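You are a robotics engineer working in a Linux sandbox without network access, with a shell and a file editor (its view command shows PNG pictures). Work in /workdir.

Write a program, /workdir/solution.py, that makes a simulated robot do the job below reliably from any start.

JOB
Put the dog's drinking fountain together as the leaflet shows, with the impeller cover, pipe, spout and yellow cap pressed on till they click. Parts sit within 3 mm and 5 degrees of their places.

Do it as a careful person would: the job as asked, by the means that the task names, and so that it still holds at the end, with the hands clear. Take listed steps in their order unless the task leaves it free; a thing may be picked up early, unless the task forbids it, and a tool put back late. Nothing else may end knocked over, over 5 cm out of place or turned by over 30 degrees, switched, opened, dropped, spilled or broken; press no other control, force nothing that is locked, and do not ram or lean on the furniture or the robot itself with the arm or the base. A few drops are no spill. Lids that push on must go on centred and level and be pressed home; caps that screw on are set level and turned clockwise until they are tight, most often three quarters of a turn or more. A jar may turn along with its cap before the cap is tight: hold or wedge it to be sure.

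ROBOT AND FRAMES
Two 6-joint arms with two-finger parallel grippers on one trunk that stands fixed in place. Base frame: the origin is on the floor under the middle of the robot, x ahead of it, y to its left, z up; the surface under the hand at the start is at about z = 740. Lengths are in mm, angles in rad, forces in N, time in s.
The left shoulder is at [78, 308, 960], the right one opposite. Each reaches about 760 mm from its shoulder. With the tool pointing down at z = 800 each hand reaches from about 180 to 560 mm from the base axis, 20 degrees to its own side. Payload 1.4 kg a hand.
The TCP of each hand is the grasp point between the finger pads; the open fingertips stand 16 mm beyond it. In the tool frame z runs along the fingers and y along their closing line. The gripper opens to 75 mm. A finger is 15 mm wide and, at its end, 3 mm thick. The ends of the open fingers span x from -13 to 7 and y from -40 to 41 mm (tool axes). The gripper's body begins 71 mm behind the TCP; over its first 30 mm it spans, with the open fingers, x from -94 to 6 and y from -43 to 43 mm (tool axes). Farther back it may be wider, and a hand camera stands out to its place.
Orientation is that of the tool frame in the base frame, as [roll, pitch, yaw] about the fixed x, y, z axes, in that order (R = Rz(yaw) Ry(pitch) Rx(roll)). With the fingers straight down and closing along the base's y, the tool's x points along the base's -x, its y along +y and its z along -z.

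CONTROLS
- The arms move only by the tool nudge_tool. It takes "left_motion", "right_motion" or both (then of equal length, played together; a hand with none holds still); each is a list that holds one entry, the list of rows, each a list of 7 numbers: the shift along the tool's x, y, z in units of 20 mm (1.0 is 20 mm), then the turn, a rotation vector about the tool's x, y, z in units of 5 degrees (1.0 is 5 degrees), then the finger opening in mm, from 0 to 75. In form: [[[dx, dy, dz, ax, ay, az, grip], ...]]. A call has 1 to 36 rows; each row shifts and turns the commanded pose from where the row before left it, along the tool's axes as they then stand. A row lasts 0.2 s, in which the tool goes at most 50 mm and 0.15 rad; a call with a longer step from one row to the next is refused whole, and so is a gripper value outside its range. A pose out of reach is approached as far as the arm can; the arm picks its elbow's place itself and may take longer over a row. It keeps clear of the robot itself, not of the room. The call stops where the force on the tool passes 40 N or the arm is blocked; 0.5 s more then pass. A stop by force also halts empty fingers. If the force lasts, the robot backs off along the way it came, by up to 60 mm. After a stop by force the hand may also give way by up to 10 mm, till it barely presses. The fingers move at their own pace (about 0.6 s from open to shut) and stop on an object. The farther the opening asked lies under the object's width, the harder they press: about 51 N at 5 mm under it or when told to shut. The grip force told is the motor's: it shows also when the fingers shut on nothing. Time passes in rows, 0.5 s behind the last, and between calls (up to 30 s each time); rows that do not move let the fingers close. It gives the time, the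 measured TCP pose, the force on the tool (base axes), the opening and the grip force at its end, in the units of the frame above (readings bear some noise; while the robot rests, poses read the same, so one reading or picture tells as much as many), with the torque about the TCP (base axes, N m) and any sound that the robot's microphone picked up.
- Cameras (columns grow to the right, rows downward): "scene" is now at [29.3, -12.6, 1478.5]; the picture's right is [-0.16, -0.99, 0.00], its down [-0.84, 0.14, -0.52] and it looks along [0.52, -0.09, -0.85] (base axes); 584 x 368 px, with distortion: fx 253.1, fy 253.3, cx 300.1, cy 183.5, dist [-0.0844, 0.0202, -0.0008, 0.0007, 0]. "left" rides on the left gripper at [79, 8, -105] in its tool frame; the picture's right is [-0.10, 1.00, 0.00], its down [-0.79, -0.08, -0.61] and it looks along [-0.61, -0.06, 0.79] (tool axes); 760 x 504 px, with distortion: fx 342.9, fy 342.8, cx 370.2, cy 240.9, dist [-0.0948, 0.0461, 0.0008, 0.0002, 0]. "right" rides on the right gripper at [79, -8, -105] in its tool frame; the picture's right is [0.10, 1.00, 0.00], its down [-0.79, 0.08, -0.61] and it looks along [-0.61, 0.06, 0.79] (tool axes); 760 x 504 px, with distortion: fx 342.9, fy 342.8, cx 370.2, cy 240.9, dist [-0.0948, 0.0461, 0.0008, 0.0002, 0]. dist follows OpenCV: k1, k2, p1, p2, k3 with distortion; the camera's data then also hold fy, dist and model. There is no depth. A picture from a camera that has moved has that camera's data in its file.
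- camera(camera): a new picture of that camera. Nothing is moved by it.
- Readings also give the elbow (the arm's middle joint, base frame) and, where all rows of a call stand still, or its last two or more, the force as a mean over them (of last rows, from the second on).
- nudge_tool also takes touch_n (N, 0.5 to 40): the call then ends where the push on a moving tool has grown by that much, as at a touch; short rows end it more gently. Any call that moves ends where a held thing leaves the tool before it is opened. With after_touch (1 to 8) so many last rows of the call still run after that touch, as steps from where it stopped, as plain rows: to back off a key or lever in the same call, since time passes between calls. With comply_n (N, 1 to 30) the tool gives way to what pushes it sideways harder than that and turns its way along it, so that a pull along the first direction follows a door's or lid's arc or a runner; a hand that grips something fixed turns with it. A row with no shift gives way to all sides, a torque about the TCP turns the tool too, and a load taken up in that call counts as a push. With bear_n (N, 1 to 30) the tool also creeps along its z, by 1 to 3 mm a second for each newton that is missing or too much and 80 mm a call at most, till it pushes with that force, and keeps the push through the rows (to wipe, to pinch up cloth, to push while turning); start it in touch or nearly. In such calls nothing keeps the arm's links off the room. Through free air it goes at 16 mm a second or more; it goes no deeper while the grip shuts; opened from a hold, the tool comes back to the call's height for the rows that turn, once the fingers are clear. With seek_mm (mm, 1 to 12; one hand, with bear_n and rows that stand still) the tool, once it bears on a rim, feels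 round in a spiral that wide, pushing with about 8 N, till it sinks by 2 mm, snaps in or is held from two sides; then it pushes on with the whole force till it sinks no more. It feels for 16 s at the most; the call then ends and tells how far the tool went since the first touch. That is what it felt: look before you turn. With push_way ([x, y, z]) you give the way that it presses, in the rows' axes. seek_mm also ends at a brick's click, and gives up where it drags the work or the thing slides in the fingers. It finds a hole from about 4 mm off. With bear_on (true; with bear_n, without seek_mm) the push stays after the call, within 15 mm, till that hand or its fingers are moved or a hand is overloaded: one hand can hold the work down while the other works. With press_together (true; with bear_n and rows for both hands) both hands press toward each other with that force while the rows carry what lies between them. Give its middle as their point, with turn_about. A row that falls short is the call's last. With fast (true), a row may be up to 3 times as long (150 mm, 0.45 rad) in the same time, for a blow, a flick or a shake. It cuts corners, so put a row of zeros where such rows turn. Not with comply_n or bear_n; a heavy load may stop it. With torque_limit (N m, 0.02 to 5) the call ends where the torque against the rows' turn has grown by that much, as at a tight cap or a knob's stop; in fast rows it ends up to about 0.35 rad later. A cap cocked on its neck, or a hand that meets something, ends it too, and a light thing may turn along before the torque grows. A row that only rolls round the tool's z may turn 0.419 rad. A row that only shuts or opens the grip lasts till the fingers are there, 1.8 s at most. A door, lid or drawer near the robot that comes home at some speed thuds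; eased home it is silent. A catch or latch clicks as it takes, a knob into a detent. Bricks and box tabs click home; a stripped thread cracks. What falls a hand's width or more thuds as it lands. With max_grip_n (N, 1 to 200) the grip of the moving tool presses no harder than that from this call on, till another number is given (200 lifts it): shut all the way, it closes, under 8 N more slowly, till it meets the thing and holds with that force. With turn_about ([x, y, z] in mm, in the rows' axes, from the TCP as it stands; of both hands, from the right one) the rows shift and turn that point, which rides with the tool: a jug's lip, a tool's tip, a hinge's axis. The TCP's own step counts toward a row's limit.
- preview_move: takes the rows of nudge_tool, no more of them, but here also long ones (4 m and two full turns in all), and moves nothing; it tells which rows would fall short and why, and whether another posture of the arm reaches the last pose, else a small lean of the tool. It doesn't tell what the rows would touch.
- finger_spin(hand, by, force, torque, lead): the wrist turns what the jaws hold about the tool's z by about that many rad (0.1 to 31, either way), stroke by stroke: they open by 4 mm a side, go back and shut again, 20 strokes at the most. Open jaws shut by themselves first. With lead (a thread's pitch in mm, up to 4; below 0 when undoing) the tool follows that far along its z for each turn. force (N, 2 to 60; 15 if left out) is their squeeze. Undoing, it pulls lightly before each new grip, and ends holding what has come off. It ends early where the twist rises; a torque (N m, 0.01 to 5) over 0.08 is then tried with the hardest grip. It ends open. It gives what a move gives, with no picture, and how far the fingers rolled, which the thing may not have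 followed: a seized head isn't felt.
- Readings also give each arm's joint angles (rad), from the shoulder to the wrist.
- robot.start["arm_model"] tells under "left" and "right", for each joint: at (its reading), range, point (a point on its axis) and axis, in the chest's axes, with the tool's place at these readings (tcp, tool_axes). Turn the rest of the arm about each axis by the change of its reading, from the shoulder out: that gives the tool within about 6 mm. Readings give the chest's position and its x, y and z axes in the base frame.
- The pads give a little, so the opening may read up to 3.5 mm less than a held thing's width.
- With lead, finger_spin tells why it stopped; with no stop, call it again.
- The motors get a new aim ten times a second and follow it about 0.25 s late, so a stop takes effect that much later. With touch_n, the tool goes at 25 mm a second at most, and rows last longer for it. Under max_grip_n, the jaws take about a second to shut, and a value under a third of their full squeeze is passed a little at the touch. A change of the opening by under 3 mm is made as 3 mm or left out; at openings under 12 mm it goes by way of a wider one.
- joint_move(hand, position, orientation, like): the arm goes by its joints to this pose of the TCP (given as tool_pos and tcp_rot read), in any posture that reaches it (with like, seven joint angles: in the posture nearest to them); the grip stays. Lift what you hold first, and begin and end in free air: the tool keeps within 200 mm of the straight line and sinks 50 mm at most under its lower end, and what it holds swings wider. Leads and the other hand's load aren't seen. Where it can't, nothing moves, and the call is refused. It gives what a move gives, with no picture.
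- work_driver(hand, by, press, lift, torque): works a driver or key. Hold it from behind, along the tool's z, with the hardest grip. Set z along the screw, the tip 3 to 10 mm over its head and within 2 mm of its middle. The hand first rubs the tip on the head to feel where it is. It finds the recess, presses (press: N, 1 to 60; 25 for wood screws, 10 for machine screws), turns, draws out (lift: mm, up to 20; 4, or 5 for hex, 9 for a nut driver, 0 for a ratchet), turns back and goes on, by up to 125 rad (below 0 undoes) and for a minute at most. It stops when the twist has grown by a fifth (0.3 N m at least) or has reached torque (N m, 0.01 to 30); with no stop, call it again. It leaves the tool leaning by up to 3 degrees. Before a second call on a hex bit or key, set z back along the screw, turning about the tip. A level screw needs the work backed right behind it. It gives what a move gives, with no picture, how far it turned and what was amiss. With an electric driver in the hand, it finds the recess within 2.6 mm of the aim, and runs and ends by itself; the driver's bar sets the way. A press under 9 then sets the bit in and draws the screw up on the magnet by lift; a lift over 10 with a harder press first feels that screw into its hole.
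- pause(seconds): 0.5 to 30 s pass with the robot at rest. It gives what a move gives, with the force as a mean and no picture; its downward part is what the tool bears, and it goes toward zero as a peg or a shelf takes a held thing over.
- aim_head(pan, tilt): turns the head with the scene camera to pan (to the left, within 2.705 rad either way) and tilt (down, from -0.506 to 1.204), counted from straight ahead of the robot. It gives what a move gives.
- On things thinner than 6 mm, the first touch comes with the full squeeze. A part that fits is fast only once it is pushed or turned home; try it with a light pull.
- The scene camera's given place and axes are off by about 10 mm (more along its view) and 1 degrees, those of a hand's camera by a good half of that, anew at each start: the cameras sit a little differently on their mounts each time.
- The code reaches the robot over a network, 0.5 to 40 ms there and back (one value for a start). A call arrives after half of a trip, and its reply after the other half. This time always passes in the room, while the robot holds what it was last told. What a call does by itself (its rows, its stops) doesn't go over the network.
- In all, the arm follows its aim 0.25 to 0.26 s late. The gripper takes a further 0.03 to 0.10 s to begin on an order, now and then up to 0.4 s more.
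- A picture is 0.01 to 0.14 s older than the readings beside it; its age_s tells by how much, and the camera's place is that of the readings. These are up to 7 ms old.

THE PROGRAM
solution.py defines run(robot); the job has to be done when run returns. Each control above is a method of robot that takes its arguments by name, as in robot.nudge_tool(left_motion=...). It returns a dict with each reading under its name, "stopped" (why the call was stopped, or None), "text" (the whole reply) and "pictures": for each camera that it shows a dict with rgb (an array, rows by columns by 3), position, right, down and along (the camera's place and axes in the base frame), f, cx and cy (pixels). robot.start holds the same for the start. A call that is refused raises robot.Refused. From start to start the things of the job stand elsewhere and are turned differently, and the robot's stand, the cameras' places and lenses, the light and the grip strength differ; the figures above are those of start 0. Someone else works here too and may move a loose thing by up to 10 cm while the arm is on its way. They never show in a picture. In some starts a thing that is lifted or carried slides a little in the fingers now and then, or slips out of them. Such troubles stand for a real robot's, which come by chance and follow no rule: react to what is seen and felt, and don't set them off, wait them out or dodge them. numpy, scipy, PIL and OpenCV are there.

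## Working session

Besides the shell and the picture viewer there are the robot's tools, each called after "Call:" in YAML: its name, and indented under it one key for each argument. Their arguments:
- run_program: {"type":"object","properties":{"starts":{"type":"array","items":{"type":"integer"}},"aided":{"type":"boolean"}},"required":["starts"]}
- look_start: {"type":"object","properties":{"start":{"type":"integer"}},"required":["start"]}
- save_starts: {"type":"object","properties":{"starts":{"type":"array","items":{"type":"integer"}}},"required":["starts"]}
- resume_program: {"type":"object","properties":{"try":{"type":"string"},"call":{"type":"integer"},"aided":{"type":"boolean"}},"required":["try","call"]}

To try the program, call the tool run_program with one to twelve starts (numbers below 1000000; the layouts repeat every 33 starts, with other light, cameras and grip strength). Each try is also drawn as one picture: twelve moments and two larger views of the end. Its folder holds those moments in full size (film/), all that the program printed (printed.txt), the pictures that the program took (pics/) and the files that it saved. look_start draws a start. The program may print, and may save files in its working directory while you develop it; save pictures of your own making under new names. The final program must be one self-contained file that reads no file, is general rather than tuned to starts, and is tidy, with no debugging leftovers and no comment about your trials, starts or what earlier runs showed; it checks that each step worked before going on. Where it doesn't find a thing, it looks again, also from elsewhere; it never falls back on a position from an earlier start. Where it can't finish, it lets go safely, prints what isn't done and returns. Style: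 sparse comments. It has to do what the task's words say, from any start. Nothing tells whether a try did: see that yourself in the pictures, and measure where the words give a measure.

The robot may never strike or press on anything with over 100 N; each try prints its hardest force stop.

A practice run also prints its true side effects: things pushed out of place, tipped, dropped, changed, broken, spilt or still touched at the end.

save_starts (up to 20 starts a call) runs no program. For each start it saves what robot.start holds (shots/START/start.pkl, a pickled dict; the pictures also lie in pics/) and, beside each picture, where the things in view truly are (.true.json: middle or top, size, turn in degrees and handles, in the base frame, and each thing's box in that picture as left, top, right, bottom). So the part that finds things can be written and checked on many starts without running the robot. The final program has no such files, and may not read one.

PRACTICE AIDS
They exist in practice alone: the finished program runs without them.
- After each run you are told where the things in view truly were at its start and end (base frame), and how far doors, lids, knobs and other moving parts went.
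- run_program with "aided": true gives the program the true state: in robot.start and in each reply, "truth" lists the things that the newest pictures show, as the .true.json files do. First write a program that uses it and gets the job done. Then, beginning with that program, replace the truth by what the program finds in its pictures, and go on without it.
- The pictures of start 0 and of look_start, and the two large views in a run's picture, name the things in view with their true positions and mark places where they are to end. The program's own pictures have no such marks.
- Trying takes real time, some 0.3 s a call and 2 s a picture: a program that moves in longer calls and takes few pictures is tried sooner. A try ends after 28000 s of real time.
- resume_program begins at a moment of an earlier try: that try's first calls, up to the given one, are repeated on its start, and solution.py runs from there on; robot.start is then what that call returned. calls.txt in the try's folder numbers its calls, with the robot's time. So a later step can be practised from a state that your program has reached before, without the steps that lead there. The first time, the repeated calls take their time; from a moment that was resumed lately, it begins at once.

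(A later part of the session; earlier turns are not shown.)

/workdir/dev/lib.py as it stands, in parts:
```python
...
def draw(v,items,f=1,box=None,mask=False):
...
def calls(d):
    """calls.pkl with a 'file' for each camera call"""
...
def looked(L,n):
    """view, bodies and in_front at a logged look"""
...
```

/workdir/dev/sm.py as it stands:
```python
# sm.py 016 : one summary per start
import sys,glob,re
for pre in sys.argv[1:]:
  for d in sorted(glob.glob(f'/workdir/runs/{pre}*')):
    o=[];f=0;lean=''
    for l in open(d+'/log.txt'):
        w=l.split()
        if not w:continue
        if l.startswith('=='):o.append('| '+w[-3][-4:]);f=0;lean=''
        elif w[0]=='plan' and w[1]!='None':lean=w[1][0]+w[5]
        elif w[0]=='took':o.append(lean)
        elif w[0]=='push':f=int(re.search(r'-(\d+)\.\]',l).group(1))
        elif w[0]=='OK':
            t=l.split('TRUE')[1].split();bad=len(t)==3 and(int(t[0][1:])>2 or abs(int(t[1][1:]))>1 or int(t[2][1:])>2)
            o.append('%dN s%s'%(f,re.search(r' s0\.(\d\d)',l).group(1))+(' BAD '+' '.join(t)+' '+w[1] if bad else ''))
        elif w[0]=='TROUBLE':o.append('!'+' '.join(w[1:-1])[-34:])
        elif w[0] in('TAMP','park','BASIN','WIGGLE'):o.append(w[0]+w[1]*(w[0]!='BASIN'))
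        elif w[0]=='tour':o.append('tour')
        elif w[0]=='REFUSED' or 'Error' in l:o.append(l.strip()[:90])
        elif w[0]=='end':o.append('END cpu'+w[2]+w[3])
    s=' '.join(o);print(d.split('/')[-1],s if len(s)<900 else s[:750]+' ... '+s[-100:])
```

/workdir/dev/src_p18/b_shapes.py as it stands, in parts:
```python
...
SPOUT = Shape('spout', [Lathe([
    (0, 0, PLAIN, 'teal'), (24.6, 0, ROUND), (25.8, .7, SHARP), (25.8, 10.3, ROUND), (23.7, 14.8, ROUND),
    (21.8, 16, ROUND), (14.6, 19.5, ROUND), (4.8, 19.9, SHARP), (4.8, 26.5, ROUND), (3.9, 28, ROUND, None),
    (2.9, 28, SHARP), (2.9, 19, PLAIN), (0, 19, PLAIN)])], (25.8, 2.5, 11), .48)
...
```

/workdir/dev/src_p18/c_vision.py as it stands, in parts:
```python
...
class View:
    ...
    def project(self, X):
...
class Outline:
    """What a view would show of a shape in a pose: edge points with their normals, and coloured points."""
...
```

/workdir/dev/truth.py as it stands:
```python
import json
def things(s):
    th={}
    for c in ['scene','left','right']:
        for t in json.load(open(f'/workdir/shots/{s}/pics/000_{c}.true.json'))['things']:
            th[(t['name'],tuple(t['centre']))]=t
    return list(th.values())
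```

Call:
run_program:
  starts: [320,321,322,323,324,325,326,327,328,329,330,331]

```text
start 320: the program ran to its end; ended at 381 s after 379 calls; force stops 0; side effects: none; picture: runs/048_start320/film.png
truly, at the start (base frame, mm): fountain basin middle [411.0, -34.0, 786.0], turned 44.0 degrees; pump motor middle [379.0, 161.0, 763.0], turned -84.0 degrees; pump impeller middle [374.0, 212.0, 763.0], turned -128.0 degrees; foam ring middle [318.0, -282.0, 761.0], turned 97.0 degrees; filter plate middle [487.0, 389.0, 761.0], turned 103.0 degrees; carbon filter middle [335.0, 379.0, 758.0], turned -43.0 degrees; carbon filter middle [494.0, 239.0, 758.0], turned -111.0 degrees; drinking dish middle [507.0, -458.0, 760.0], turned -110.0 degrees; impeller cover middle [509.0, 170.0, 764.0], turned -84.0 degrees; riser pipe middle [574.0, 177.0, 788.0], turned -84.0 degrees; dome spout middle [527.0, -231.0, 763.0], turned -90.0 degrees; spout cap middle [451.0, -294.0, 757.0], turned -33.0 degrees; drying board middle [433.0, -336.0, 744.0], turned -90.0 degrees; drying board middle [463.0, 276.0, 744.0], turned -84.0 degrees; leaflet middle [740.0, -65.0, 873.0], turned -89.0 degrees
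truly, at the end (base frame, mm): fountain basin middle [411.0, -35.0, 786.0], turned 44.0 degrees; filter plate middle [411.0, -35.0, 818.0], turned 47.0 degrees; carbon filter middle [376.0, -72.0, 819.0], turned -153.0 degrees; carbon filter middle [446.0, 4.0, 819.0], turned -121.0 degrees; drinking dish middle [411.0, -35.0, 839.0], turned 4.0 degrees; riser pipe middle [411.0, -35.0, 830.0], turned -94.0 degrees; dome spout middle [411.0, -35.0, 870.0], turned -132.0 degrees; spout cap middle [411.0, -35.0, 884.0], turned 35.0 degrees; drying board middle [433.0, -336.0, 744.0], turned -90.0 degrees; drying board middle [463.0, 276.0, 744.0], turned -84.0 degrees

start 321: the program ran to its end; ended at 402 s after 375 calls; force stops 0; side effects: none; picture: runs/048_start321/film.png
truly, at the start (base frame, mm): fountain basin middle [408.0, -91.0, 786.0], turned -84.0 degrees; pump motor middle [279.0, 113.0, 760.0], turned 100.0 degrees; pump impeller middle [339.0, 127.0, 763.0], turned 0.0 degrees; foam ring middle [297.0, -333.0, 761.0], turned -173.0 degrees; filter plate middle [494.0, 331.0, 761.0], turned 141.0 degrees; carbon filter middle [310.0, 294.0, 758.0], turned -89.0 degrees; carbon filter middle [293.0, 218.0, 758.0], turned -107.0 degrees; drinking dish middle [501.0, -440.0, 762.0], turned 17.0 degrees; impeller cover middle [404.0, 72.0, 764.0], turned 60.0 degrees; riser pipe middle [514.0, 98.0, 788.0], turned -89.0 degrees; dome spout middle [434.0, -283.0, 763.0], turned 120.0 degrees; spout cap middle [312.0, -428.0, 757.0], turned 158.0 degrees; drying board middle [412.0, 206.0, 744.0], turned -89.0 degrees; drying board middle [399.0, -423.0, 744.0], turned -74.0 degrees; leaflet middle [702.0, -81.0, 873.0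], turned -90.0 degrees
truly, at the end (base frame, mm): fountain basin middle [408.0, -91.0, 786.0], turned -84.0 degrees; filter plate middle [407.0, -90.0, 818.0], turned 92.0 degrees; carbon filter middle [406.0, -38.0, 819.0], turned 164.0 degrees; drinking dish middle [407.0, -90.0, 839.0], turned 84.0 degrees; riser pipe middle [408.0, -91.0, 830.0], turned -106.0 degrees; dome spout middle [408.0, -91.0, 870.0], turned -170.0 degrees; spout cap middle [408.0, -91.0, 884.0], turned -148.0 degrees; drying board middle [399.0, -423.0, 744.0], turned -74.0 degrees; drying board middle [412.0, 206.0, 744.0], turned -89.0 degrees

start 322: the program ran to its end; ended at 337 s after 346 calls; force stops 0; side effects: none; picture: runs/048_start322/film.png
truly, at the start (base frame, mm): fountain basin middle [451.0, -70.0, 786.0], turned -77.0 degrees; pump motor middle [472.0, 206.0, 763.0], turned -171.0 degrees; pump impeller middle [370.0, 211.0, 763.0], turned 15.0 degrees; foam ring middle [375.0, -261.0, 761.0], turned 119.0 degrees; filter plate middle [483.0, 343.0, 761.0], turned 98.0 degrees; carbon filter middle [356.0, 298.0, 758.0], turned -83.0 degrees; carbon filter middle [359.0, 159.0, 758.0], turned -177.0 degrees; drinking dish middle [562.0, -504.0, 760.0], turned 22.0 degrees; impeller cover middle [514.0, 116.0, 764.0], turned -83.0 degrees; riser pipe middle [578.0, 123.0, 788.0], turned -83.0 degrees; dome spout middle [528.0, -298.0, 763.0], turned -115.0 degrees; spout cap middle [449.0, -290.0, 757.0], turned 159.0 degrees; drying board middle [466.0, 221.0, 744.0], turned -83.0 degrees; drying board middle [495.0, -380.0, 744.0], turned -85.0 degrees
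truly, at the end (base frame, mm): fountain basin middle [451.0, -70.0, 786.0], turned -77.0 degrees; filter plate middle [452.0, -69.0, 818.0], turned 49.0 degrees; carbon filter middle [485.0, -30.0, 819.0], turned -132.0 degrees; drinking dish middle [451.0, -69.0, 839.0], turned 90.0 degrees; riser pipe middle [451.0, -69.0, 830.0], turned -120.0 degrees; dome spout middle [451.0, -69.0, 870.0], turned -84.0 degrees; spout cap middle [451.0, -69.0, 884.0], turned -172.0 degrees; drying board middle [495.0, -380.0, 744.0], turned -85.0 degrees; drying board middle [466.0, 221.0, 744.0], turned -83.0 degrees

start 323: the program ran to its end; ended at 413 s after 408 calls; force stops 0; side effects: none; picture: runs/048_start323/film.png
truly, at the start (base frame, mm): fountain basin middle [468.0, -157.0, 786.0], turned -174.0 degrees; pump motor middle [353.0, 12.0, 760.0], turned 146.0 degrees; pump impeller middle [326.0, 74.0, 763.0], turned -169.0 degrees; foam ring middle [346.0, -324.0, 761.0], turned 40.0 degrees; filter plate middle [542.0, 250.0, 761.0], turned -41.0 degrees; carbon filter middle [311.0, 250.0, 758.0], turned -90.0 degrees; carbon filter middle [356.0, 184.0, 758.0], turned 49.0 degrees; drinking dish middle [497.0, -527.0, 762.0], turned -62.0 degrees; impeller cover middle [491.0, 36.0, 764.0], turned 73.0 degrees; riser pipe middle [545.0, 61.0, 788.0], turned -86.0 degrees; dome spout middle [319.0, -425.0, 761.0], turned 89.0 degrees; spout cap middle [565.0, -359.0, 757.0], turned -119.0 degrees; drying board middle [452.0, -426.0, 744.0], turned -93.0 degrees; drying board middle [439.0, 165.0, 744.0], turned -86.0 degrees; leaflet middle [728.0, -147.0, 873.0], turned -92.0 degrees
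truly, at the end (base frame, mm): fountain basin middle [468.0, -156.0, 786.0], turned -174.0 degrees; filter plate middle [468.0, -156.0, 818.0], turned -89.0 degrees; drinking dish middle [468.0, -156.0, 839.0], turned 7.0 degrees; riser pipe middle [468.0, -157.0, 830.0], turned -99.0 degrees; dome spout middle [468.0, -157.0, 870.0], turned 145.0 degrees; spout cap middle [468.0, -157.0, 884.0], turned -36.0 degrees; drying board middle [452.0, -426.0, 744.0], turned -93.0 degrees; drying board middle [439.0, 165.0, 744.0], turned -86.0 degrees

start 324: the program ran to its end; ended at 361 s after 354 calls; force stops 0; side effects: none; picture: runs/048_start324/film.png
truly, at the start (base frame, mm): fountain basin middle [375.0, -40.0, 786.0], turned -57.0 degrees; pump motor middle [267.0, 192.0, 760.0], turned -46.0 degrees; pump impeller middle [381.0, 148.0, 763.0], turned -86.0 degrees; foam ring middle [274.0, -264.0, 761.0], turned -103.0 degrees; filter plate middle [502.0, 345.0, 761.0], turned 16.0 degrees; carbon filter middle [274.0, 349.0, 758.0], turned 136.0 degrees; carbon filter middle [287.0, 283.0, 758.0], turned -2.0 degrees; drinking dish middle [363.0, -436.0, 762.0], turned -175.0 degrees; impeller cover middle [441.0, 152.0, 764.0], turned -86.0 degrees; riser pipe middle [505.0, 157.0, 788.0], turned -86.0 degrees; dome spout middle [528.0, -329.0, 760.0], turned 68.0 degrees; spout cap middle [370.0, -254.0, 757.0], turned -30.0 degrees; drying board middle [397.0, 259.0, 744.0], turned -86.0 degrees; drying board middle [391.0, -338.0, 744.0], turned -89.0 degrees; leaflet middle [670.0, -58.0, 873.0], turned -86.0 degrees
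truly, at the end (base frame, mm): fountain basin middle [375.0, -40.0, 786.0], turned -57.0 degrees; filter plate middle [375.0, -39.0, 818.0], turned -41.0 degrees; carbon filter middle [337.0, -6.0, 819.0], turned 56.0 degrees; carbon filter middle [415.0, -74.0, 819.0], turned -3.0 degrees; drinking dish middle [375.0, -40.0, 839.0], turned -114.0 degrees; riser pipe middle [375.0, -40.0, 830.0], turned -118.0 degrees; dome spout middle [375.0, -40.0, 870.0], turned 107.0 degrees; spout cap middle [375.0, -40.0, 884.0], turned 34.0 degrees; drying board middle [391.0, -338.0, 744.0], turned -89.0 degrees; drying board middle [397.0, 259.0, 744.0], turned -86.0 degrees

start 325: the program ran to its end; ended at 383 s after 386 calls; force stops 0; side effects: none; picture: runs/048_start325/film.png
truly, at the start (base frame, mm): fountain basin middle [451.0, -71.0, 786.0], turned -96.0 degrees; pump motor middle [305.0, 150.0, 763.0], turned -93.0 degrees; pump impeller middle [362.0, 96.0, 763.0], turned -91.0 degrees; foam ring middle [333.0, -238.0, 759.0], turned -162.0 degrees; filter plate middle [514.0, 262.0, 761.0], turned -77.0 degrees; carbon filter middle [269.0, 311.0, 758.0], turned 23.0 degrees; carbon filter middle [360.0, 219.0, 758.0], turned -138.0 degrees; drinking dish middle [501.0, -473.0, 760.0], turned -48.0 degrees; impeller cover middle [436.0, 73.0, 764.0], turned -178.0 degrees; riser pipe middle [487.0, 94.0, 788.0], turned -91.0 degrees; dome spout middle [296.0, -388.0, 763.0], turned 163.0 degrees; spout cap middle [469.0, -300.0, 757.0], turned -140.0 degrees; drying board middle [389.0, 205.0, 744.0], turned -91.0 degrees; drying board middle [402.0, -376.0, 744.0], turned -84.0 degrees; leaflet middle [684.0, -92.0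, 873.0], turned -93.0 degrees
truly, at the end (base frame, mm): fountain basin middle [451.0, -71.0, 786.0], turned -96.0 degrees; filter plate middle [450.0, -71.0, 818.0], turned -117.0 degrees; carbon filter middle [426.0, -117.0, 819.0], turned -28.0 degrees; carbon filter middle [475.0, -25.0, 819.0], turned -159.0 degrees; drinking dish middle [451.0, -72.0, 839.0], turned 12.0 degrees; dome spout middle [450.0, -71.0, 870.0], turned -130.0 degrees; spout cap middle [450.0, -71.0, 884.0], turned -102.0 degrees; drying board middle [402.0, -376.0, 744.0], turned -84.0 degrees; drying board middle [389.0, 205.0, 744.0], turned -91.0 degrees

start 326: the program ran to its end; ended at 489 s after 489 calls; force stops 0; side effects: none; picture: runs/048_start326/film.png
truly, at the start (base frame, mm): fountain basin middle [383.0, -25.0, 786.0], turned -83.0 degrees; pump motor middle [291.0, 183.0, 763.0], turned 165.0 degrees; pump impeller middle [320.0, 125.0, 763.0], turned 61.0 degrees; foam ring middle [288.0, -259.0, 760.0], turned -116.0 degrees; filter plate middle [485.0, 378.0, 761.0], turned -129.0 degrees; carbon filter middle [259.0, 383.0, 756.0], turned -51.0 degrees; carbon filter middle [298.0, 250.0, 758.0], turned -86.0 degrees; drinking dish middle [511.0, -418.0, 760.0], turned 121.0 degrees; impeller cover middle [432.0, 193.0, 764.0], turned 175.0 degrees; riser pipe middle [505.0, 153.0, 788.0], turned -86.0 degrees; dome spout middle [508.0, -207.0, 763.0], turned -61.0 degrees; spout cap middle [419.0, -227.0, 757.0], turned -131.0 degrees; drying board middle [398.0, 256.0, 744.0], turned -86.0 degrees; drying board middle [417.0, -324.0, 744.0], turned -91.0 degrees; leaflet middle [693.0, -44.0, 873.0], turned -98.0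 degrees
truly, at the end (base frame, mm): fountain basin middle [386.0, -26.0, 786.0], turned -83.0 degrees; drinking dish middle [386.0, -27.0, 839.0], turned -167.0 degrees; riser pipe middle [387.0, -27.0, 830.0], turned -114.0 degrees; dome spout middle [387.0, -27.0, 870.0], turned 20.0 degrees; spout cap middle [387.0, -27.0, 884.0], turned -50.0 degrees; drying board middle [417.0, -324.0, 744.0], turned -91.0 degrees; drying board middle [398.0, 256.0, 744.0], turned -86.0 degrees

start 327: the program ran to its end; ended at 357 s after 347 calls; force stops 0; side effects: none; picture: runs/048_start327/film.png
truly, at the start (base frame, mm): fountain basin middle [449.0, -93.0, 786.0], turned 176.0 degrees; pump motor middle [388.0, 104.0, 763.0], turned -89.0 degrees; pump impeller middle [458.0, 101.0, 763.0], turned -89.0 degrees; foam ring middle [406.0, -252.0, 761.0], turned -3.0 degrees; filter plate middle [547.0, 293.0, 761.0], turned 24.0 degrees; carbon filter middle [364.0, 336.0, 758.0], turned -25.0 degrees; carbon filter middle [381.0, 162.0, 758.0], turned 10.0 degrees; drinking dish middle [501.0, -480.0, 762.0], turned -1.0 degrees; impeller cover middle [518.0, 102.0, 764.0], turned -89.0 degrees; riser pipe middle [583.0, 104.0, 788.0], turned -89.0 degrees; dome spout middle [570.0, -257.0, 763.0], turned 133.0 degrees; spout cap middle [549.0, -345.0, 757.0], turned 87.0 degrees; drying board middle [505.0, -376.0, 744.0], turned -87.0 degrees; drying board middle [480.0, 211.0, 744.0], turned -89.0 degrees
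truly, at the end (base frame, mm): fountain basin middle [449.0, -93.0, 786.0], turned 176.0 degrees; filter plate middle [449.0, -93.0, 818.0], turned -25.0 degrees; carbon filter middle [496.0, -114.0, 819.0], turned -87.0 degrees; carbon filter middle [403.0, -71.0, 819.0], turned -23.0 degrees; drinking dish middle [450.0, -93.0, 839.0], turned 33.0 degrees; riser pipe middle [450.0, -93.0, 830.0], turned -111.0 degrees; dome spout middle [450.0, -93.0, 870.0], turned 158.0 degrees; spout cap middle [450.0, -93.0, 884.0], turned 113.0 degrees; drying board middle [505.0, -376.0, 744.0], turned -87.0 degrees; drying board middle [480.0, 211.0, 744.0], turned -89.0 degrees

start 328: the program ran to its end; ended at 359 s after 345 calls; force stops 0; side effects: none; picture: runs/048_start328/film.png
truly, at the start (base frame, mm): fountain basin middle [468.0, -38.0, 786.0], turned 92.0 degrees; pump motor middle [465.0, 202.0, 763.0], turned -169.0 degrees; pump impeller middle [418.0, 186.0, 763.0], turned -78.0 degrees; foam ring middle [421.0, -222.0, 761.0], turned -175.0 degrees; filter plate middle [487.0, 353.0, 761.0], turned -163.0 degrees; carbon filter middle [330.0, 323.0, 758.0], turned 30.0 degrees; carbon filter middle [339.0, 225.0, 758.0], turned -96.0 degrees; drinking dish middle [491.0, -443.0, 760.0], turned 73.0 degrees; impeller cover middle [505.0, 130.0, 760.0], turned -172.0 degrees; riser pipe middle [555.0, 173.0, 788.0], turned -84.0 degrees; dome spout middle [301.0, -214.0, 761.0], turned -177.0 degrees; spout cap middle [331.0, -306.0, 757.0], turned 163.0 degrees; drying board middle [434.0, -329.0, 744.0], turned -90.0 degrees; drying board middle [444.0, 272.0, 744.0], turned -84.0 degrees
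truly, at the end (base frame, mm): fountain basin middle [468.0, -39.0, 786.0], turned 92.0 degrees; filter plate middle [469.0, -38.0, 818.0], turned 151.0 degrees; carbon filter middle [423.0, -14.0, 819.0], turned -10.0 degrees; carbon filter middle [515.0, -64.0, 819.0], turned -98.0 degrees; drinking dish middle [468.0, -39.0, 839.0], turned 136.0 degrees; riser pipe middle [468.0, -39.0, 830.0], turned -104.0 degrees; dome spout middle [468.0, -39.0, 870.0], turned -27.0 degrees; spout cap middle [468.0, -39.0, 884.0], turned -171.0 degrees; drying board middle [434.0, -329.0, 744.0], turned -90.0 degrees; drying board middle [444.0, 272.0, 744.0], turned -84.0 degrees

start 329: the program ran to its end; ended at 391 s after 366 calls; force stops 0; side effects: none; picture: runs/048_start329/film.png
truly, at the start (base frame, mm): fountain basin middle [457.0, -111.0, 786.0], turned -172.0 degrees; pump motor middle [448.0, 87.0, 763.0], turned 3.0 degrees; pump impeller middle [430.0, 241.0, 763.0], turned -175.0 degrees; foam ring middle [381.0, -362.0, 760.0], turned 37.0 degrees; filter plate middle [593.0, 275.0, 761.0], turned -165.0 degrees; carbon filter middle [421.0, 173.0, 758.0], turned 37.0 degrees; carbon filter middle [538.0, 66.0, 758.0], turned 17.0 degrees; drinking dish middle [612.0, -458.0, 760.0], turned -26.0 degrees; impeller cover middle [392.0, 80.0, 764.0], turned 112.0 degrees; riser pipe middle [589.0, 72.0, 788.0], turned -88.0 degrees; dome spout middle [604.0, -276.0, 763.0], turned -89.0 degrees; spout cap middle [524.0, -291.0, 757.0], turned -127.0 degrees; drying board middle [485.0, 178.0, 744.0], turned -88.0 degrees; drying board middle [511.0, -383.0, 744.0], turned -89.0 degrees
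truly, at the end (base frame, mm): fountain basin middle [457.0, -111.0, 786.0], turned -172.0 degrees; filter plate middle [457.0, -110.0, 818.0], turned 148.0 degrees; carbon filter middle [501.0, -138.0, 819.0], turned 1.0 degrees; carbon filter middle [414.0, -83.0, 820.0], turned -3.0 degrees; drinking dish middle [457.0, -111.0, 839.0], turned 8.0 degrees; riser pipe middle [457.0, -111.0, 830.0], turned -111.0 degrees; dome spout middle [457.0, -111.0, 870.0], turned -80.0 degrees; spout cap middle [457.0, -111.0, 884.0], turned -123.0 degrees; drying board middle [511.0, -383.0, 744.0], turned -89.0 degrees; drying board middle [485.0, 178.0, 744.0], turned -88.0 degrees

start 330: the program ran to its end; ended at 391 s after 386 calls; force stops 0; side effects: none; picture: runs/048_start330/film.png
truly, at the start (base frame, mm): fountain basin middle [507.0, -131.0, 786.0], turned 164.0 degrees; pump motor middle [379.0, 74.0, 763.0], turned 5.0 degrees; pump impeller middle [376.0, 177.0, 763.0], turned 167.0 degrees; foam ring middle [433.0, -373.0, 761.0], turned -26.0 degrees; filter plate middle [579.0, 255.0, 761.0], turned -89.0 degrees; carbon filter middle [365.0, 269.0, 755.0], turned -129.0 degrees; carbon filter middle [440.0, 157.0, 758.0], turned -91.0 degrees; drinking dish middle [525.0, -552.0, 762.0], turned -17.0 degrees; impeller cover middle [530.0, 45.0, 764.0], turned -91.0 degrees; riser pipe middle [595.0, 44.0, 788.0], turned -91.0 degrees; dome spout middle [587.0, -329.0, 763.0], turned -91.0 degrees; spout cap middle [554.0, -402.0, 757.0], turned 168.0 degrees; drying board middle [491.0, -433.0, 744.0], turned -91.0 degrees; drying board middle [497.0, 156.0, 744.0], turned -91.0 degrees
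truly, at the end (base frame, mm): fountain basin middle [507.0, -131.0, 786.0], turned 164.0 degrees; filter plate middle [506.0, -131.0, 818.0], turned -125.0 degrees; carbon filter middle [477.0, -172.0, 819.0], turned -180.0 degrees; drinking dish middle [507.0, -132.0, 839.0], turned 40.0 degrees; dome spout middle [507.0, -131.0, 870.0], turned -66.0 degrees; spout cap middle [507.0, -131.0, 884.0], turned -165.0 degrees; drying board middle [491.0, -433.0, 744.0], turned -91.0 degrees; drying board middle [497.0, 156.0, 744.0], turned -91.0 degrees

start 331: the program ran to its end; ended at 508 s after 459 calls; force stops 0; side effects: none; picture: runs/048_start331/film.png
truly, at the start (base frame, mm): fountain basin middle [516.0, -87.0, 786.0], turned 70.0 degrees; pump motor middle [361.0, 129.0, 763.0], turned -172.0 degrees; pump impeller middle [410.0, 109.0, 763.0], turned -91.0 degrees; foam ring middle [401.0, -284.0, 761.0], turned 149.0 degrees; filter plate middle [551.0, 298.0, 761.0], turned -67.0 degrees; carbon filter middle [378.0, 301.0, 758.0], turned -92.0 degrees; carbon filter middle [375.0, 211.0, 758.0], turned -92.0 degrees; drinking dish middle [577.0, -459.0, 760.0], turned -96.0 degrees; impeller cover middle [521.0, 98.0, 764.0], turned -178.0 degrees; riser pipe middle [571.0, 95.0, 788.0], turned -92.0 degrees; dome spout middle [612.0, -291.0, 761.0], turned 68.0 degrees; spout cap middle [365.0, -383.0, 757.0], turned -60.0 degrees; drying board middle [475.0, 208.0, 744.0], turned -92.0 degrees; drying board middle [480.0, -375.0, 744.0], turned -89.0 degrees
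truly, at the end (base frame, mm): fountain basin middle [517.0, -87.0, 786.0], turned 70.0 degrees; drinking dish middle [517.0, -86.0, 839.0], turned -48.0 degrees; dome spout middle [517.0, -86.0, 870.0], turned 82.0 degrees; spout cap middle [517.0, -86.0, 884.0], turned -11.0 degrees; drying board middle [480.0, -375.0, 744.0], turned -89.0 degrees; drying board middle [475.0, 208.0, 744.0], turned -92.0 degrees
```

```bash
cd /workdir && python3 dev/sm.py 048; for d in runs/048_*; do echo ${d: -3} snaps $(grep -o snap $d/log.txt | wc -l) $(cat $d/printed.txt | head -3); done
```

```text
048_start320 tour | otor l14 17N s35 | ller l7 12N s79 | over l14 TAMP#112 17N s58 | ring r0 0N s83 | pipe l21 7N s77 | late l14 0N s75 | lter l7 12N s69 | lter l7 12N s73 | dish r0 0N s55 | pout r0 17N s76 | cap r0 TAMP#363 22N s76 END cpu65#379
048_start321 tour | otor r14 17N s46 | ller !it has moved #55 l21 12N s64 | over r14 17N s67 | ring r0 0N s86 | pipe l21 7N s79 | late l21 0N s75 | lter l7 12N s72 | lter r28 12N s66 | dish r0 0N s55 | pout r0 17N s78 | cap r0 BASIN BASIN BASIN BASIN BASIN TAMP#360 BASIN BASIN BASIN BASIN 17N s77 END cpu73#375
048_start322 tour | otor l28 12N s48 | ller l21 12N s60 | over l21 12N s68 | ring r0 0N s84 | pipe l21 7N s81 | late l28 0N s77 | lter l21 12N s79 | lter r21 12N s70 | dish r28 0N s64 | pout r7 17N s69 | cap r7 17N s73 END cpu61#346
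320 snaps 4
321 snaps 4
322 snaps 4
323 snaps 4
324 snaps 4
325 snaps 4
326 snaps 4
327 snaps 4
328 snaps 4
329 snaps 4
330 snaps 4
331 snaps 4Traceback (most recent call last):
  File "/workdir/dev/sm.py", line 12, in <module>
    elif w[0]=='push':f=int(re.search(r'-(\d+)\.\]',l).group(1))
                            ^^^^^^^^^^^^^^^^^^^^^^^^^^^^^^^^
AttributeError: 'NoneType' object has no attribute 'group'
```

```bash
cd /workdir && sed -i "s|re.search(r'-(\\\\d+)\\\\.\\\\]',l)|re.search(r'(\\\\d+)\\\\.\\\\]',l)|" dev/sm.py && python3 dev/sm.py 048 | tail -9; grep -n "BASIN" -B2 -A1 runs/048_start321/log.txt | cut -c1-200 | head -40
```

```text
048_start323 tour | otor r14 TAMP#54 r14 WIGGLE#78 17N s36 | ller r7 12N s63 | over r21 12N s57 | ring r0 0N s81 | pipe r35 TAMP#205 17N s76 | late l42 0N s63 | lter r35 12N s70 | lter r28 12N s56 | dish r14 0N s65 | pout r0 17N s72 | cap r0 17N s63 END cpu69#408
048_start324 tour | otor l14 17N s35 | ller l7 12N s81 | over l7 12N s72 | ring r0 7N s85 | pipe l7 17N s82 | late l14 ! pose is now the measured one #162 l21 0N s76 | lter l21 12N s70 | lter l7 12N s67 | dish r0 0N s61 | pout r21 17N s81 | cap r0 12N s64 END cpu61#354
048_start325 tour | otor r14 17N s44 | ller r14 TAMP#82 12N s78 | over l42 TAMP#126 17N s68 | ring l21 0N s89 | pipe l21 7N s80 | late l28 0N s77 | lter l21 12N s80 | lter r49 12N s58 | dish r14 0N s70 | pout r7 17N s77 | cap r7 17N s74 END cpu64#386
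048_start326 tour | otor l14 17N s46 | ller r14 12N s55 | over l7 17N s66 | ring r0 ! pose is now the measured one #133 r28 0N s81 | pipe l7 17N s74 | late l7 7N s75 | lter l14 12N s71 | lter l30 park#282 r0 12N s70 | dish r7 TAMP#355 r0 7N s63 | pout !it has moved #413 r0 TAMP#445 17N s76 | cap r0 17N s78 END cpu75#489
048_start327 tour | otor r14 17N s44 | ller l21 12N s72 | over l21 12N s65 | ring r0 7N s81 | pipe l28 17N s67 | late l28 0N s76 | lter l35 12N s70 | lter l14 12N s73 | dish r7 0N s60 | pout r14 17N s77 | cap r7 17N s74 END cpu64#347
048_start328 tour | otor l14 17N s41 | ller l21 12N s77 | over l35 12N s61 | ring r14 0N s83 | pipe l21 7N s74 | late l28 0N s74 | lter l35 12N s65 | lter l14 12N s71 | dish r14 0N s60 | pout r10 17N s65 | cap r14 17N s75 END cpu62#345
048_start329 tour | otor l28 17N s48 | ller l28 12N s65 | over r14 12N s63 | ring r0 0N s85 | pipe l28 7N s61 | late l35 7N s77 | lter l0 park#210 r7 12N s75 | lter l21 12N s72 | dish r35 0N s67 | pout r21 17N s79 | cap r0 17N s71 END cpu67#366
048_start330 tour | otor r14 17N s46 | ller r28 12N s66 | over r28 12N s65 | ring r7 0N s84 | pipe l42 ! pose is now the measured one #168 12N s75 | late l49 7N s62 | lter r28 12N s77 | lter l0 park#257 r7 12N s68 | dish r21 0N s69 | pout r14 17N s79 | cap r14 17N s77 END cpu66#386
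048_start331 tour | otor r14 17N s36 | ller r21 12N s58 | over l35 12N s67 | ring r14 7N s86 | pipe l35 12N s72 | late l42 0N s70 | lter l28 12N s71 | lter r35 12N s59 | dish r21 7N s61 | pout !it is not where it was #315 tour !it has moved #352 !it is not where it was #360 tour r42 TAMP#407 17N s70 | cap r14 TAMP#445 12N s75 END cpu107#459
263-  look #343 t365 w20.7 cap [ 311.6 -430.2  777.9] t0.3 s0.76 | boa87 cap76
264-  look #345 t369 w20.7 cap [409.8 -90.2 922.5] t0.5 s0.72 seat[ 1.8  2.5 37.5] | boa72 dis69 spo78 cap72
265: BASIN basin [408.2 -92.5 786. ] t0.2 s0.69 MISS1
266-  look #347 t370 w20.7 cap [405.8 -92.6 902.9] t0.8 s0.72 seat[-2.4  0.2 17.7] | boa68!22 dis78 spo81 cap72 -bas
267: BASIN basin [408.2 -92.5 786. ] t0.2 s0.69 MISS1
268-  look #349 t372 w20.7 cap [408.1 -92.2 902.4] t0.1 s0.70 seat[ 0.   0.7 17.2] | boa71 dis77 spo78 cap70 -bas
269: BASIN basin [408.2 -92.5 786. ] t0.2 s0.69 MISS1
270-  look #351 t374 w20.7 cap [408.4 -93.2 894.2] t0.2 s0.73 seat[ 0.3 -0.3  9. ] | boa74 dis74 spo82 cap73 -bas
--
274-  push [ -0.  -0. -17.] #355 t379 F[ 0.3  0.3 15.5] w20.7 off[ 0.  -1.8 -1.8] tilt0.3
275-  relax #356 t380 F[ 0.   1.  -0.1] w20.7 off[-0.4 -1.8  0.9] tilt0.3
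276: BASIN basin [408.2 -92.5 786. ] t0.2 s0.69 MISS1
277-  look #357 t380 w20.7 cap [407.8 -93.9 885.9] t0.5 s0.73 seat[-0.3 -0.8  0.7] | boa77 dis74 spo83 cap73 -bas
278- release #357 t380
279: BASIN basin [408.2 -92.5 786. ] t0.2 s0.69 MISS1
280-  look #360 t383 w29.7 cap [407.6 -93.6 887. ] t0.4 s0.67 seat[-0.5 -0.5  1.6] | boa73 dis71 spo79 cap67 -bas
281- TAMP #360 t383
282: BASIN basin [408.2 -92.6 786. ] t0.2 s0.69 MISS1
283-  look #363 t386 w5.3 cap [407.4 -93.6 887.7] t0.4 s0.74 seat[-0.6 -0.5  2.2] | boa82 boa81 dis68 spo84 cap74 -bas
284: BASIN basin [408.2 -92.7 786. ] t0.2 s0.69 MISS1
285-  look #365 t388 w5.3 cap [407.3 -93.7 888. ] t0.5 s0.72 seat[-0.7 -0.5  2.4] | boa80 boa83 dis68 spo83 cap72 -bas
286: BASIN basin [408.3 -92.8 786. ] t0.2 s0.69 MISS1
287-  look #367 t390 w5.3 cap [407.2 -93.7 888.2] t0.5 s0.78 seat[-0.8 -0.5  2.6] | boa77 boa79 dis67 spo81 cap78 -bas
--
292-  push [ -0.  -0. -17.] #371 t395 F[ 0.9  1.1 15. ]
293-  relax #372 t396 F[-2.9 -1.3 -0.8]
294: BASIN basin [408.3 -92.9 786. ] t0.2 s0.69 MISS1
295-  look #374 t397 w5.3 cap [406.8 -93.8 888.7] t0.7 s0.77 seat[-1.2 -0.4  3. ] | boa78 boa78 dis67 spo84 cap77 -bas
```

```bash
cd /workdir && awk '/== dish/{f=1} /== spout/{f=0} f' runs/048_start326/log.txt | cut -c1-170 | head -60; echo; awk '/== spout/{f=1} /== yellow/{f=0} f' runs/048_start331/log.txt | cut -c1-170 | head -40; grep -h "stopped" runs/048_*/log.txt | grep -v TROUBLE | cut -c1-200
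```

```text
== dish #317 t332
 plan right cost 0.2 lean 7 seat
  look #319 t337 w47.1 dish [ 507.9 -419.1  759.1] t4.3 s0.74 | dis74
 settle dish [ 507.9 -419.1  759.1] t4.3 s0.74
 plan right cost 0.2 lean 7 seat
  look #321 t339 w47.1 dish [ 507.7 -419.   759. ] t4.3 s0.70 | dis70
  look #323 t340 w47.1 dish [ 507.7 -418.9  759. ] t4.3 s0.67 | dis67
  look #325 t341 w47.1 dish [ 507.8 -419.9  760.2] t4.6 s0.66 | dis66!18
 took #327 t343 w35.4
  look #329 t344 w35.4 dish [ 508.1 -418.1  777.3] t5.0 s0.68 | dis68
  look #331 t348 w35.4 dish [379.3 -24.3 912.6] t0.7 s0.63 seat[-3.4  2.2 73.5] | boa40 dis63 spo66
  look #333 t349 w35.4 dish [382.2 -25.1 895.2] t0.2 s0.67 seat[-0.4  1.6 56.2] | boa54 dis67 spo65
  look #335 t350 w35.4 dish [382.6 -26.2 889.1] t0.1 s0.66 seat[ 0.1  0.4 50. ] | boa62 dis66 spo66
  look #337 t351 w35.4 dish [383.4 -26.6 885.2] t0.2 s0.66 seat[ 0.9 -0.  46.1] | boa57 dis66 spo65
  slid #338 t353 F[-0.5  0.  -0.6] w35.4 off[ 0.1 -0.9 31.1] tilt0.1 miss [ 0.1 -0.9  0.5]
  relax #339 t353 F[ 3.6  2.8 -0.3] w35.4 off[ 0.5 -1.4 30.9] tilt0.1
  look #340 t353 w35.4 dish [382.5 -28.  869.3] t0.2 s0.68 seat[-0.1 -1.5 30.3] | boa62 dis68 spo67
  slid #342 t357 F[ 0.2 -0.2  4.3] w35.7 off[ 0.1  0.4 26.1] tilt0.5 miss [ 0.   0.2 11.3]
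  push [-0. -0. -7.] #343 t358 F[0.1 0.4 8. ] w36.0 off[ 0.3 -0.6 23.5] tilt0.3
  relax #344 t358 F[-3.9 -4.1 -2.7] w36.0 off[ 0.  -0.5 24.4] tilt0.4
  look #345 t358 w36.0 dish [382.9 -27.3 867.5] t0.3 s0.64 seat[ 0.3 -0.8 28.4] | boa60 dis64 spo65
  slid #346 t359 F[ 2.1  1.5 -1.2] w36.0 off[ 0.7 -0.8 28.8] tilt0.0 miss [ 0.7 -0.8  0.4]
  slid #348 t361 F[2.5 2.  5.3] w36.0 off[ 0.8 -0.  27.5] tilt0.6 miss [ 0.7 -0.3 14.1]
  push [-0. -0. -7.] #349 t362 F[-2.7 -2.5  8.4] w36.0 off[-0.5  1.1 26.4] tilt0.7
  relax #350 t363 F[-3.5 -3.2 -2. ] w36.0 off[-0.6  0.9 27.9] tilt0.7
  look #351 t363 w36.0 dish [381.7 -26.4 867.7] t1.2 s0.70 seat[-0.9  0.5 28.7] | boa59 dis70 spo64
  slid #352 t364 F[ 1.   1.  -1.6] w36.0 off[-0.2 -0.1 29.1] tilt0.4 miss [-0.  -0.2  0.4]
 release #352 t364
  look #355 t366 w43.8 dish [376.9 -31.6 854.2] t5.9 s0.34 seat[-2.2 -2.1 15.3] | boa64 dis34!105 spo67
 TAMP #355 t366
  look #358 t369 w43.8 dish [377.6 -31.7 853.2] t5.8 s0.33 seat[-3.6 -7.  14.3] | boa42 pip55 dis33 spo69
  look #360 t370 w43.8 dish [377.6 -31.7 853.2] t5.8 s0.33 MISS1 seat[-3.8 -6.8 14.3] | boa39 pip51 spo68 -dis
  look #362 t371 w43.8 dish [377.6 -31.5 853.3] t5.8 s0.33 MISS2 seat[-3.9 -6.9 14.3] | boa43 pip52 spo71 -dis
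  slid #363 t373 F[1.8 0.2 1.6] miss [-0.4  1.9  1. ]
  push [-0. -0. -7.] #364 t374 F[1.2 1.9 6.6]
  push [ -0.  -0. -12.] #365 t374 F[ 1.4  1.9 11.1]
  relax #366 t376 F[-2.6 -1.6 -0.9]
  look #368 t377 w43.8 dish [377.9 -31.3 849.6] t4.5 s0.30 seat[-4.  -6.9 10.6] | boa40 pip45 dis30 spo68
 plan left cost 0.3 lean 7 seat
  look #371 t384 w47.4 dish [382.  -26.2 839.9] t0.1 s0.74 | boa82 pip52 dis74!55 spo68 cap69
 settle dish [382.  -26.2 839.9] t0.1 s0.74
 plan right cost 0.1 lean 0 seat
  look #374 t392 w48.0 dish [382.5 -26.1 838.2] t0.3 s0.56 | boa41 pip73 dis56 spo64
 settle dish [382.5 -26.1 838.2] t0.3 s0.56
 plan right cost 0.1 lean 0 seat
  look #376 t393 w48.0 dish [382.8 -26.  837.8] t0.3 s0.65 | boa44 pip55 dis65 spo64
  look #378 t395 w48.0 dish [382.8 -25.7 837.8] t0.2 s0.58 | boa43 pip48 dis58 spo73
 took #379 t396 w35.4
  look #381 t397 w35.4 dish [385.3 -26.7 855.3] t1.6 s0.53 seat[ 3.3 -1.6 16.3] | boa44 dis53 spo68
  look #383 t398 w35.4 dish [382.  -28.1 906.8] t1.0 s0.56 seat[ 0.1 -2.8 67.8] | boa42 dis56 spo63
  look #385 t400 w35.4 dish [381.5 -25.9 896.9] t0.2 s0.56 seat[-0.3 -0.3 57.9] | boa41 dis56 spo66
  look #387 t401 w35.4 dish [382.4 -24.8 889.3] t0.5 s0.55 seat[ 0.6  0.8 50.3] | boa40 dis55 spo63
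  look #389 t402 w35.4 dish [381.7 -26.8 883.1] t0.1 s0.53 seat[-0.1 -1.3 44.2] | boa40 dis53 spo70!20
  look #391 t402 w35.4 dish [380.5 -26.3 883.3] t0.4 s0.54 seat[-1.4 -0.9 44.3] | boa37 dis54 spo69
  look #393 t403 w35.4 dish [383.  -24.7 883.5] t0.1 s0.54 seat[ 1.2  0.8 44.5] | boa40 dis54 spo65
  slid #394 t405 F[ 0.2  1.4 -2.3] w35.4 off[ 0.6  0.8 31.7] tilt0.0 miss [0.6 0.8 2.7]
  relax #395 t405 F[-3.3 -3.9 -2.4] w35.4 off[ 0.8 -1.1 31.6] tilt0.2
  look #396 t405 w35.4 dish [383.  -25.2 869.4] t0.7 s0.56 seat[ 1.2  0.5 30.4] | boa39 dis56 spo70
  slid #398 t408 F[2.9 2.7 0.7] w35.4 off[ 2.5  1.1 22.7] tilt1.0 miss [2.1 0.9 7.8]
  push [-0. -0. -7.] #399 t409 F[2.5 2.1 3. ] w35.4 off[ 3.  -0.3 16.3] tilt0.6

== spout #311 t320
 plan right cost 1.8 lean 35 seat
  look #313 t325 w63.8 spout [ 614.8 -290.4  760.2] t17.9 s0.72 MISS1 |  -spo
 settle spout [ 627.2 -290.3  774.3] t81.0 s0.62
 plan right cost 0.8 lean 42 [332.  -84.3 746.5]
  look #315 t329 w63.8 spout [ 627.2 -290.3  774.3] t81.0 s0.62 MISS1 |  -dis -spo
 find spout [ 627.2 -290.3  774.3] t81.0 s0.62 MISS1
 settle spout [ 627.2 -290.3  774.3] t81.0 s0.62 MISS1
 TROUBLE it is not where it was #315 t329
 tour #317 t334
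 STOPS #322 t339 [ 0.5 -0.3  0.   4.8  0.2 -0.2] [-153.6  147.8]
 find spout [ 610.6 -291.2  758.7] t18.2 s0.69
 plan right cost 2.1 lean 35 seat
  look #341 t361 w64.0 spout [ 615.  -291.   759.2] t17.6 s0.60 MISS1 |  -spo
 settle spout [ 622.5 -287.6  768.1] t80.8 s0.62
 plan right cost 0.9 lean 42 [332.  -84.3 746.5]
  look #343 t366 w64.0 spout [ 624.7 -288.5  770.1] t81.2 s0.62 MISS1 | boa68!50 pip31 -dis -spo
 find spout [ 609.7 -291.6  756.2] t18.5 s0.73
 settle spout [ 610.4 -291.7  755.4] t18.0 s0.78
 plan right cost 1.8 lean 35 seat
  look #345 t370 w64.0 spout [ 610.4 -291.7  755.4] t18.0 s0.78 MISS1 |  -dis -spo
 settle spout [ 617.9 -293.4  765.6] t81.7 s0.64
 plan right cost 0.8 lean 42 [332.  -84.3 746.5]
  look #347 t374 w64.0 spout [ 618.1 -292.9  765.8] t81.9 s0.64 MISS1 | boa70 pip57 dis62 -spo
 settle spout [ 614.1 -291.4  758.4] t17.7 s0.80
 plan right cost 1.7 lean 35 seat
  look #349 t378 w64.0 spout [ 614.1 -291.4  758.4] t17.7 s0.80 MISS1 |  -spo
 find spout [ 643.8 -288.6  770. ] t100.5 s0.52
 settle spout [ 642.7 -288.7  771.8] t99.9 s0.58
 plan right cost 2.6 lean 135 [337.  -28.1 765.8]
  look #352 t388 w64.0 spout [ 642.7 -288.7  771.8] t99.9 s0.58 MISS1 |  -spo
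 TROUBLE it has moved #352 t388
  look #356 t394 w64.0 spout [ 642.7 -288.7  771.9] t99.9 s0.58 MISS2 | boa67 pip47 dis58 -spo
 find spout [ 614.7 -291.1  758.1] t17.9 s0.79
 settle spout [ 614.5 -291.1  758.3] t18.0 s0.83
 plan right cost 1.7 lean 35 seat
  look #358 t397 w64.0 spout [ 614.5 -291.1  758.3] t17.9 s0.83 MISS1 | boa31!104 -spo
 settle spout [ 625.8 -291.4  774.8] t82.0 s0.62
 plan right cost 0.8 lean 42 [332.  -84.3 746.5]
  look #360 t401 w64.0 spout [ 625.8 -291.4  774.8] t82.0 s0.62 MISS1 |  -dis -spo
  #162 {'stopped': 'stopped in row 5 (left hand): the held thing left the tool; the commanded pose is now the measured one'}
  #133 {'stopped': 'stopped in row 1 (right hand): the held thing left the tool; the commanded pose is now the measured one'}
  #168 {'stopped': 'stopped in row 5 (left hand): the arm was blocked; the commanded pose is now the measured one', 'heard': 'snap'}
```

```bash
cd /workdir && cat dev/t74.py; cat dev/mont.py; python3 - <<'E'
import sys; sys.path.insert(0,'dev')
from lib import *
L=calls('048_start331');ims=[]
for n in (313,341,345,347,349,358):
    v,bs,fr=looked(L,n);b=[b for b in bs if b.shape is SPOUT][0]
    u=v.project(np.array([[612,-291,761.]]))[0];box=(u[0]-110,u[1]-80,u[0]+110,u[1]+80)
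    ims.append(draw(v,[Outline(v,SPOUT,b.A)],2,box,True))
cv2.imwrite('out/a.png',np.vstack([np.hstack(ims[:3]),np.hstack(ims[3:])])[:,:,::-1])
E
```

```text
from lib import *
# t74.py run name n,n,..: zoom on a body with its fit
L=calls(sys.argv[1]);ims=[];lab=[]
for n in map(int,sys.argv[3].split(',')):
    sc,v,tr=scene_at(L,n);ps=[b for b in sc.parts if sys.argv[2] in b.shape.name];p=sorted(ps,key=lambda b:b.how=='seated')[0]
    f=sc.fit(v,p,p.apparent(sc.cameras[v.hand])[0],doubt(p.T,1.5,1.5,.03));print(n,'%.2f share %.2f sup %.2f col %.2f'%(f.score,f.share,getattr(f,'support',0),getattr(f,'colour',0)))
    o=Outline(v,p.shape,f.T,[b for b in sc.bodies() if b is not p and b.shape is not BOARD])
    tn=v.tones(sc.white[v.hand]).reshape(-1,3)[v.index(o.u)[0]]
    for ch in set(o.channel[~o.edge]):print('   ',list(COLOURS)[ch-WAYS],np.median(tn[o.channel==ch],0),COLOURS[list(COLOURS)[ch-WAYS]])
    c=v.project(np.array([p.centre]))[0].astype(int);box=(c[0]-110,c[1]-90,c[0]+110,c[1]+90)
    ims+=[draw(v,[],1.3,box),draw(v,[o],1.3,box,True)];lab+=[str(n),'']
mont(ims,4,'/workdir/out/a.png',lab)
import pickle,sys,numpy as np,cv2
def mont(ims,cols,path,labels=None):
    h=max(i.shape[0] for i in ims);w=max(i.shape[1] for i in ims)
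    rows=-(-len(ims)//cols);W=np.zeros((rows*h,cols*w,3),np.uint8)
    for k,i in enumerate(ims):
        i=np.ascontiguousarray(i).copy()
        if labels: cv2.putText(i,str(labels[k]),(3,14),0,0.5,(255,255,0),1)
        W[k//cols*h:k//cols*h+i.shape[0],k%cols*w:k%cols*w+i.shape[1]]=i
    cv2.imwrite(path,W[:,:,::-1])
```

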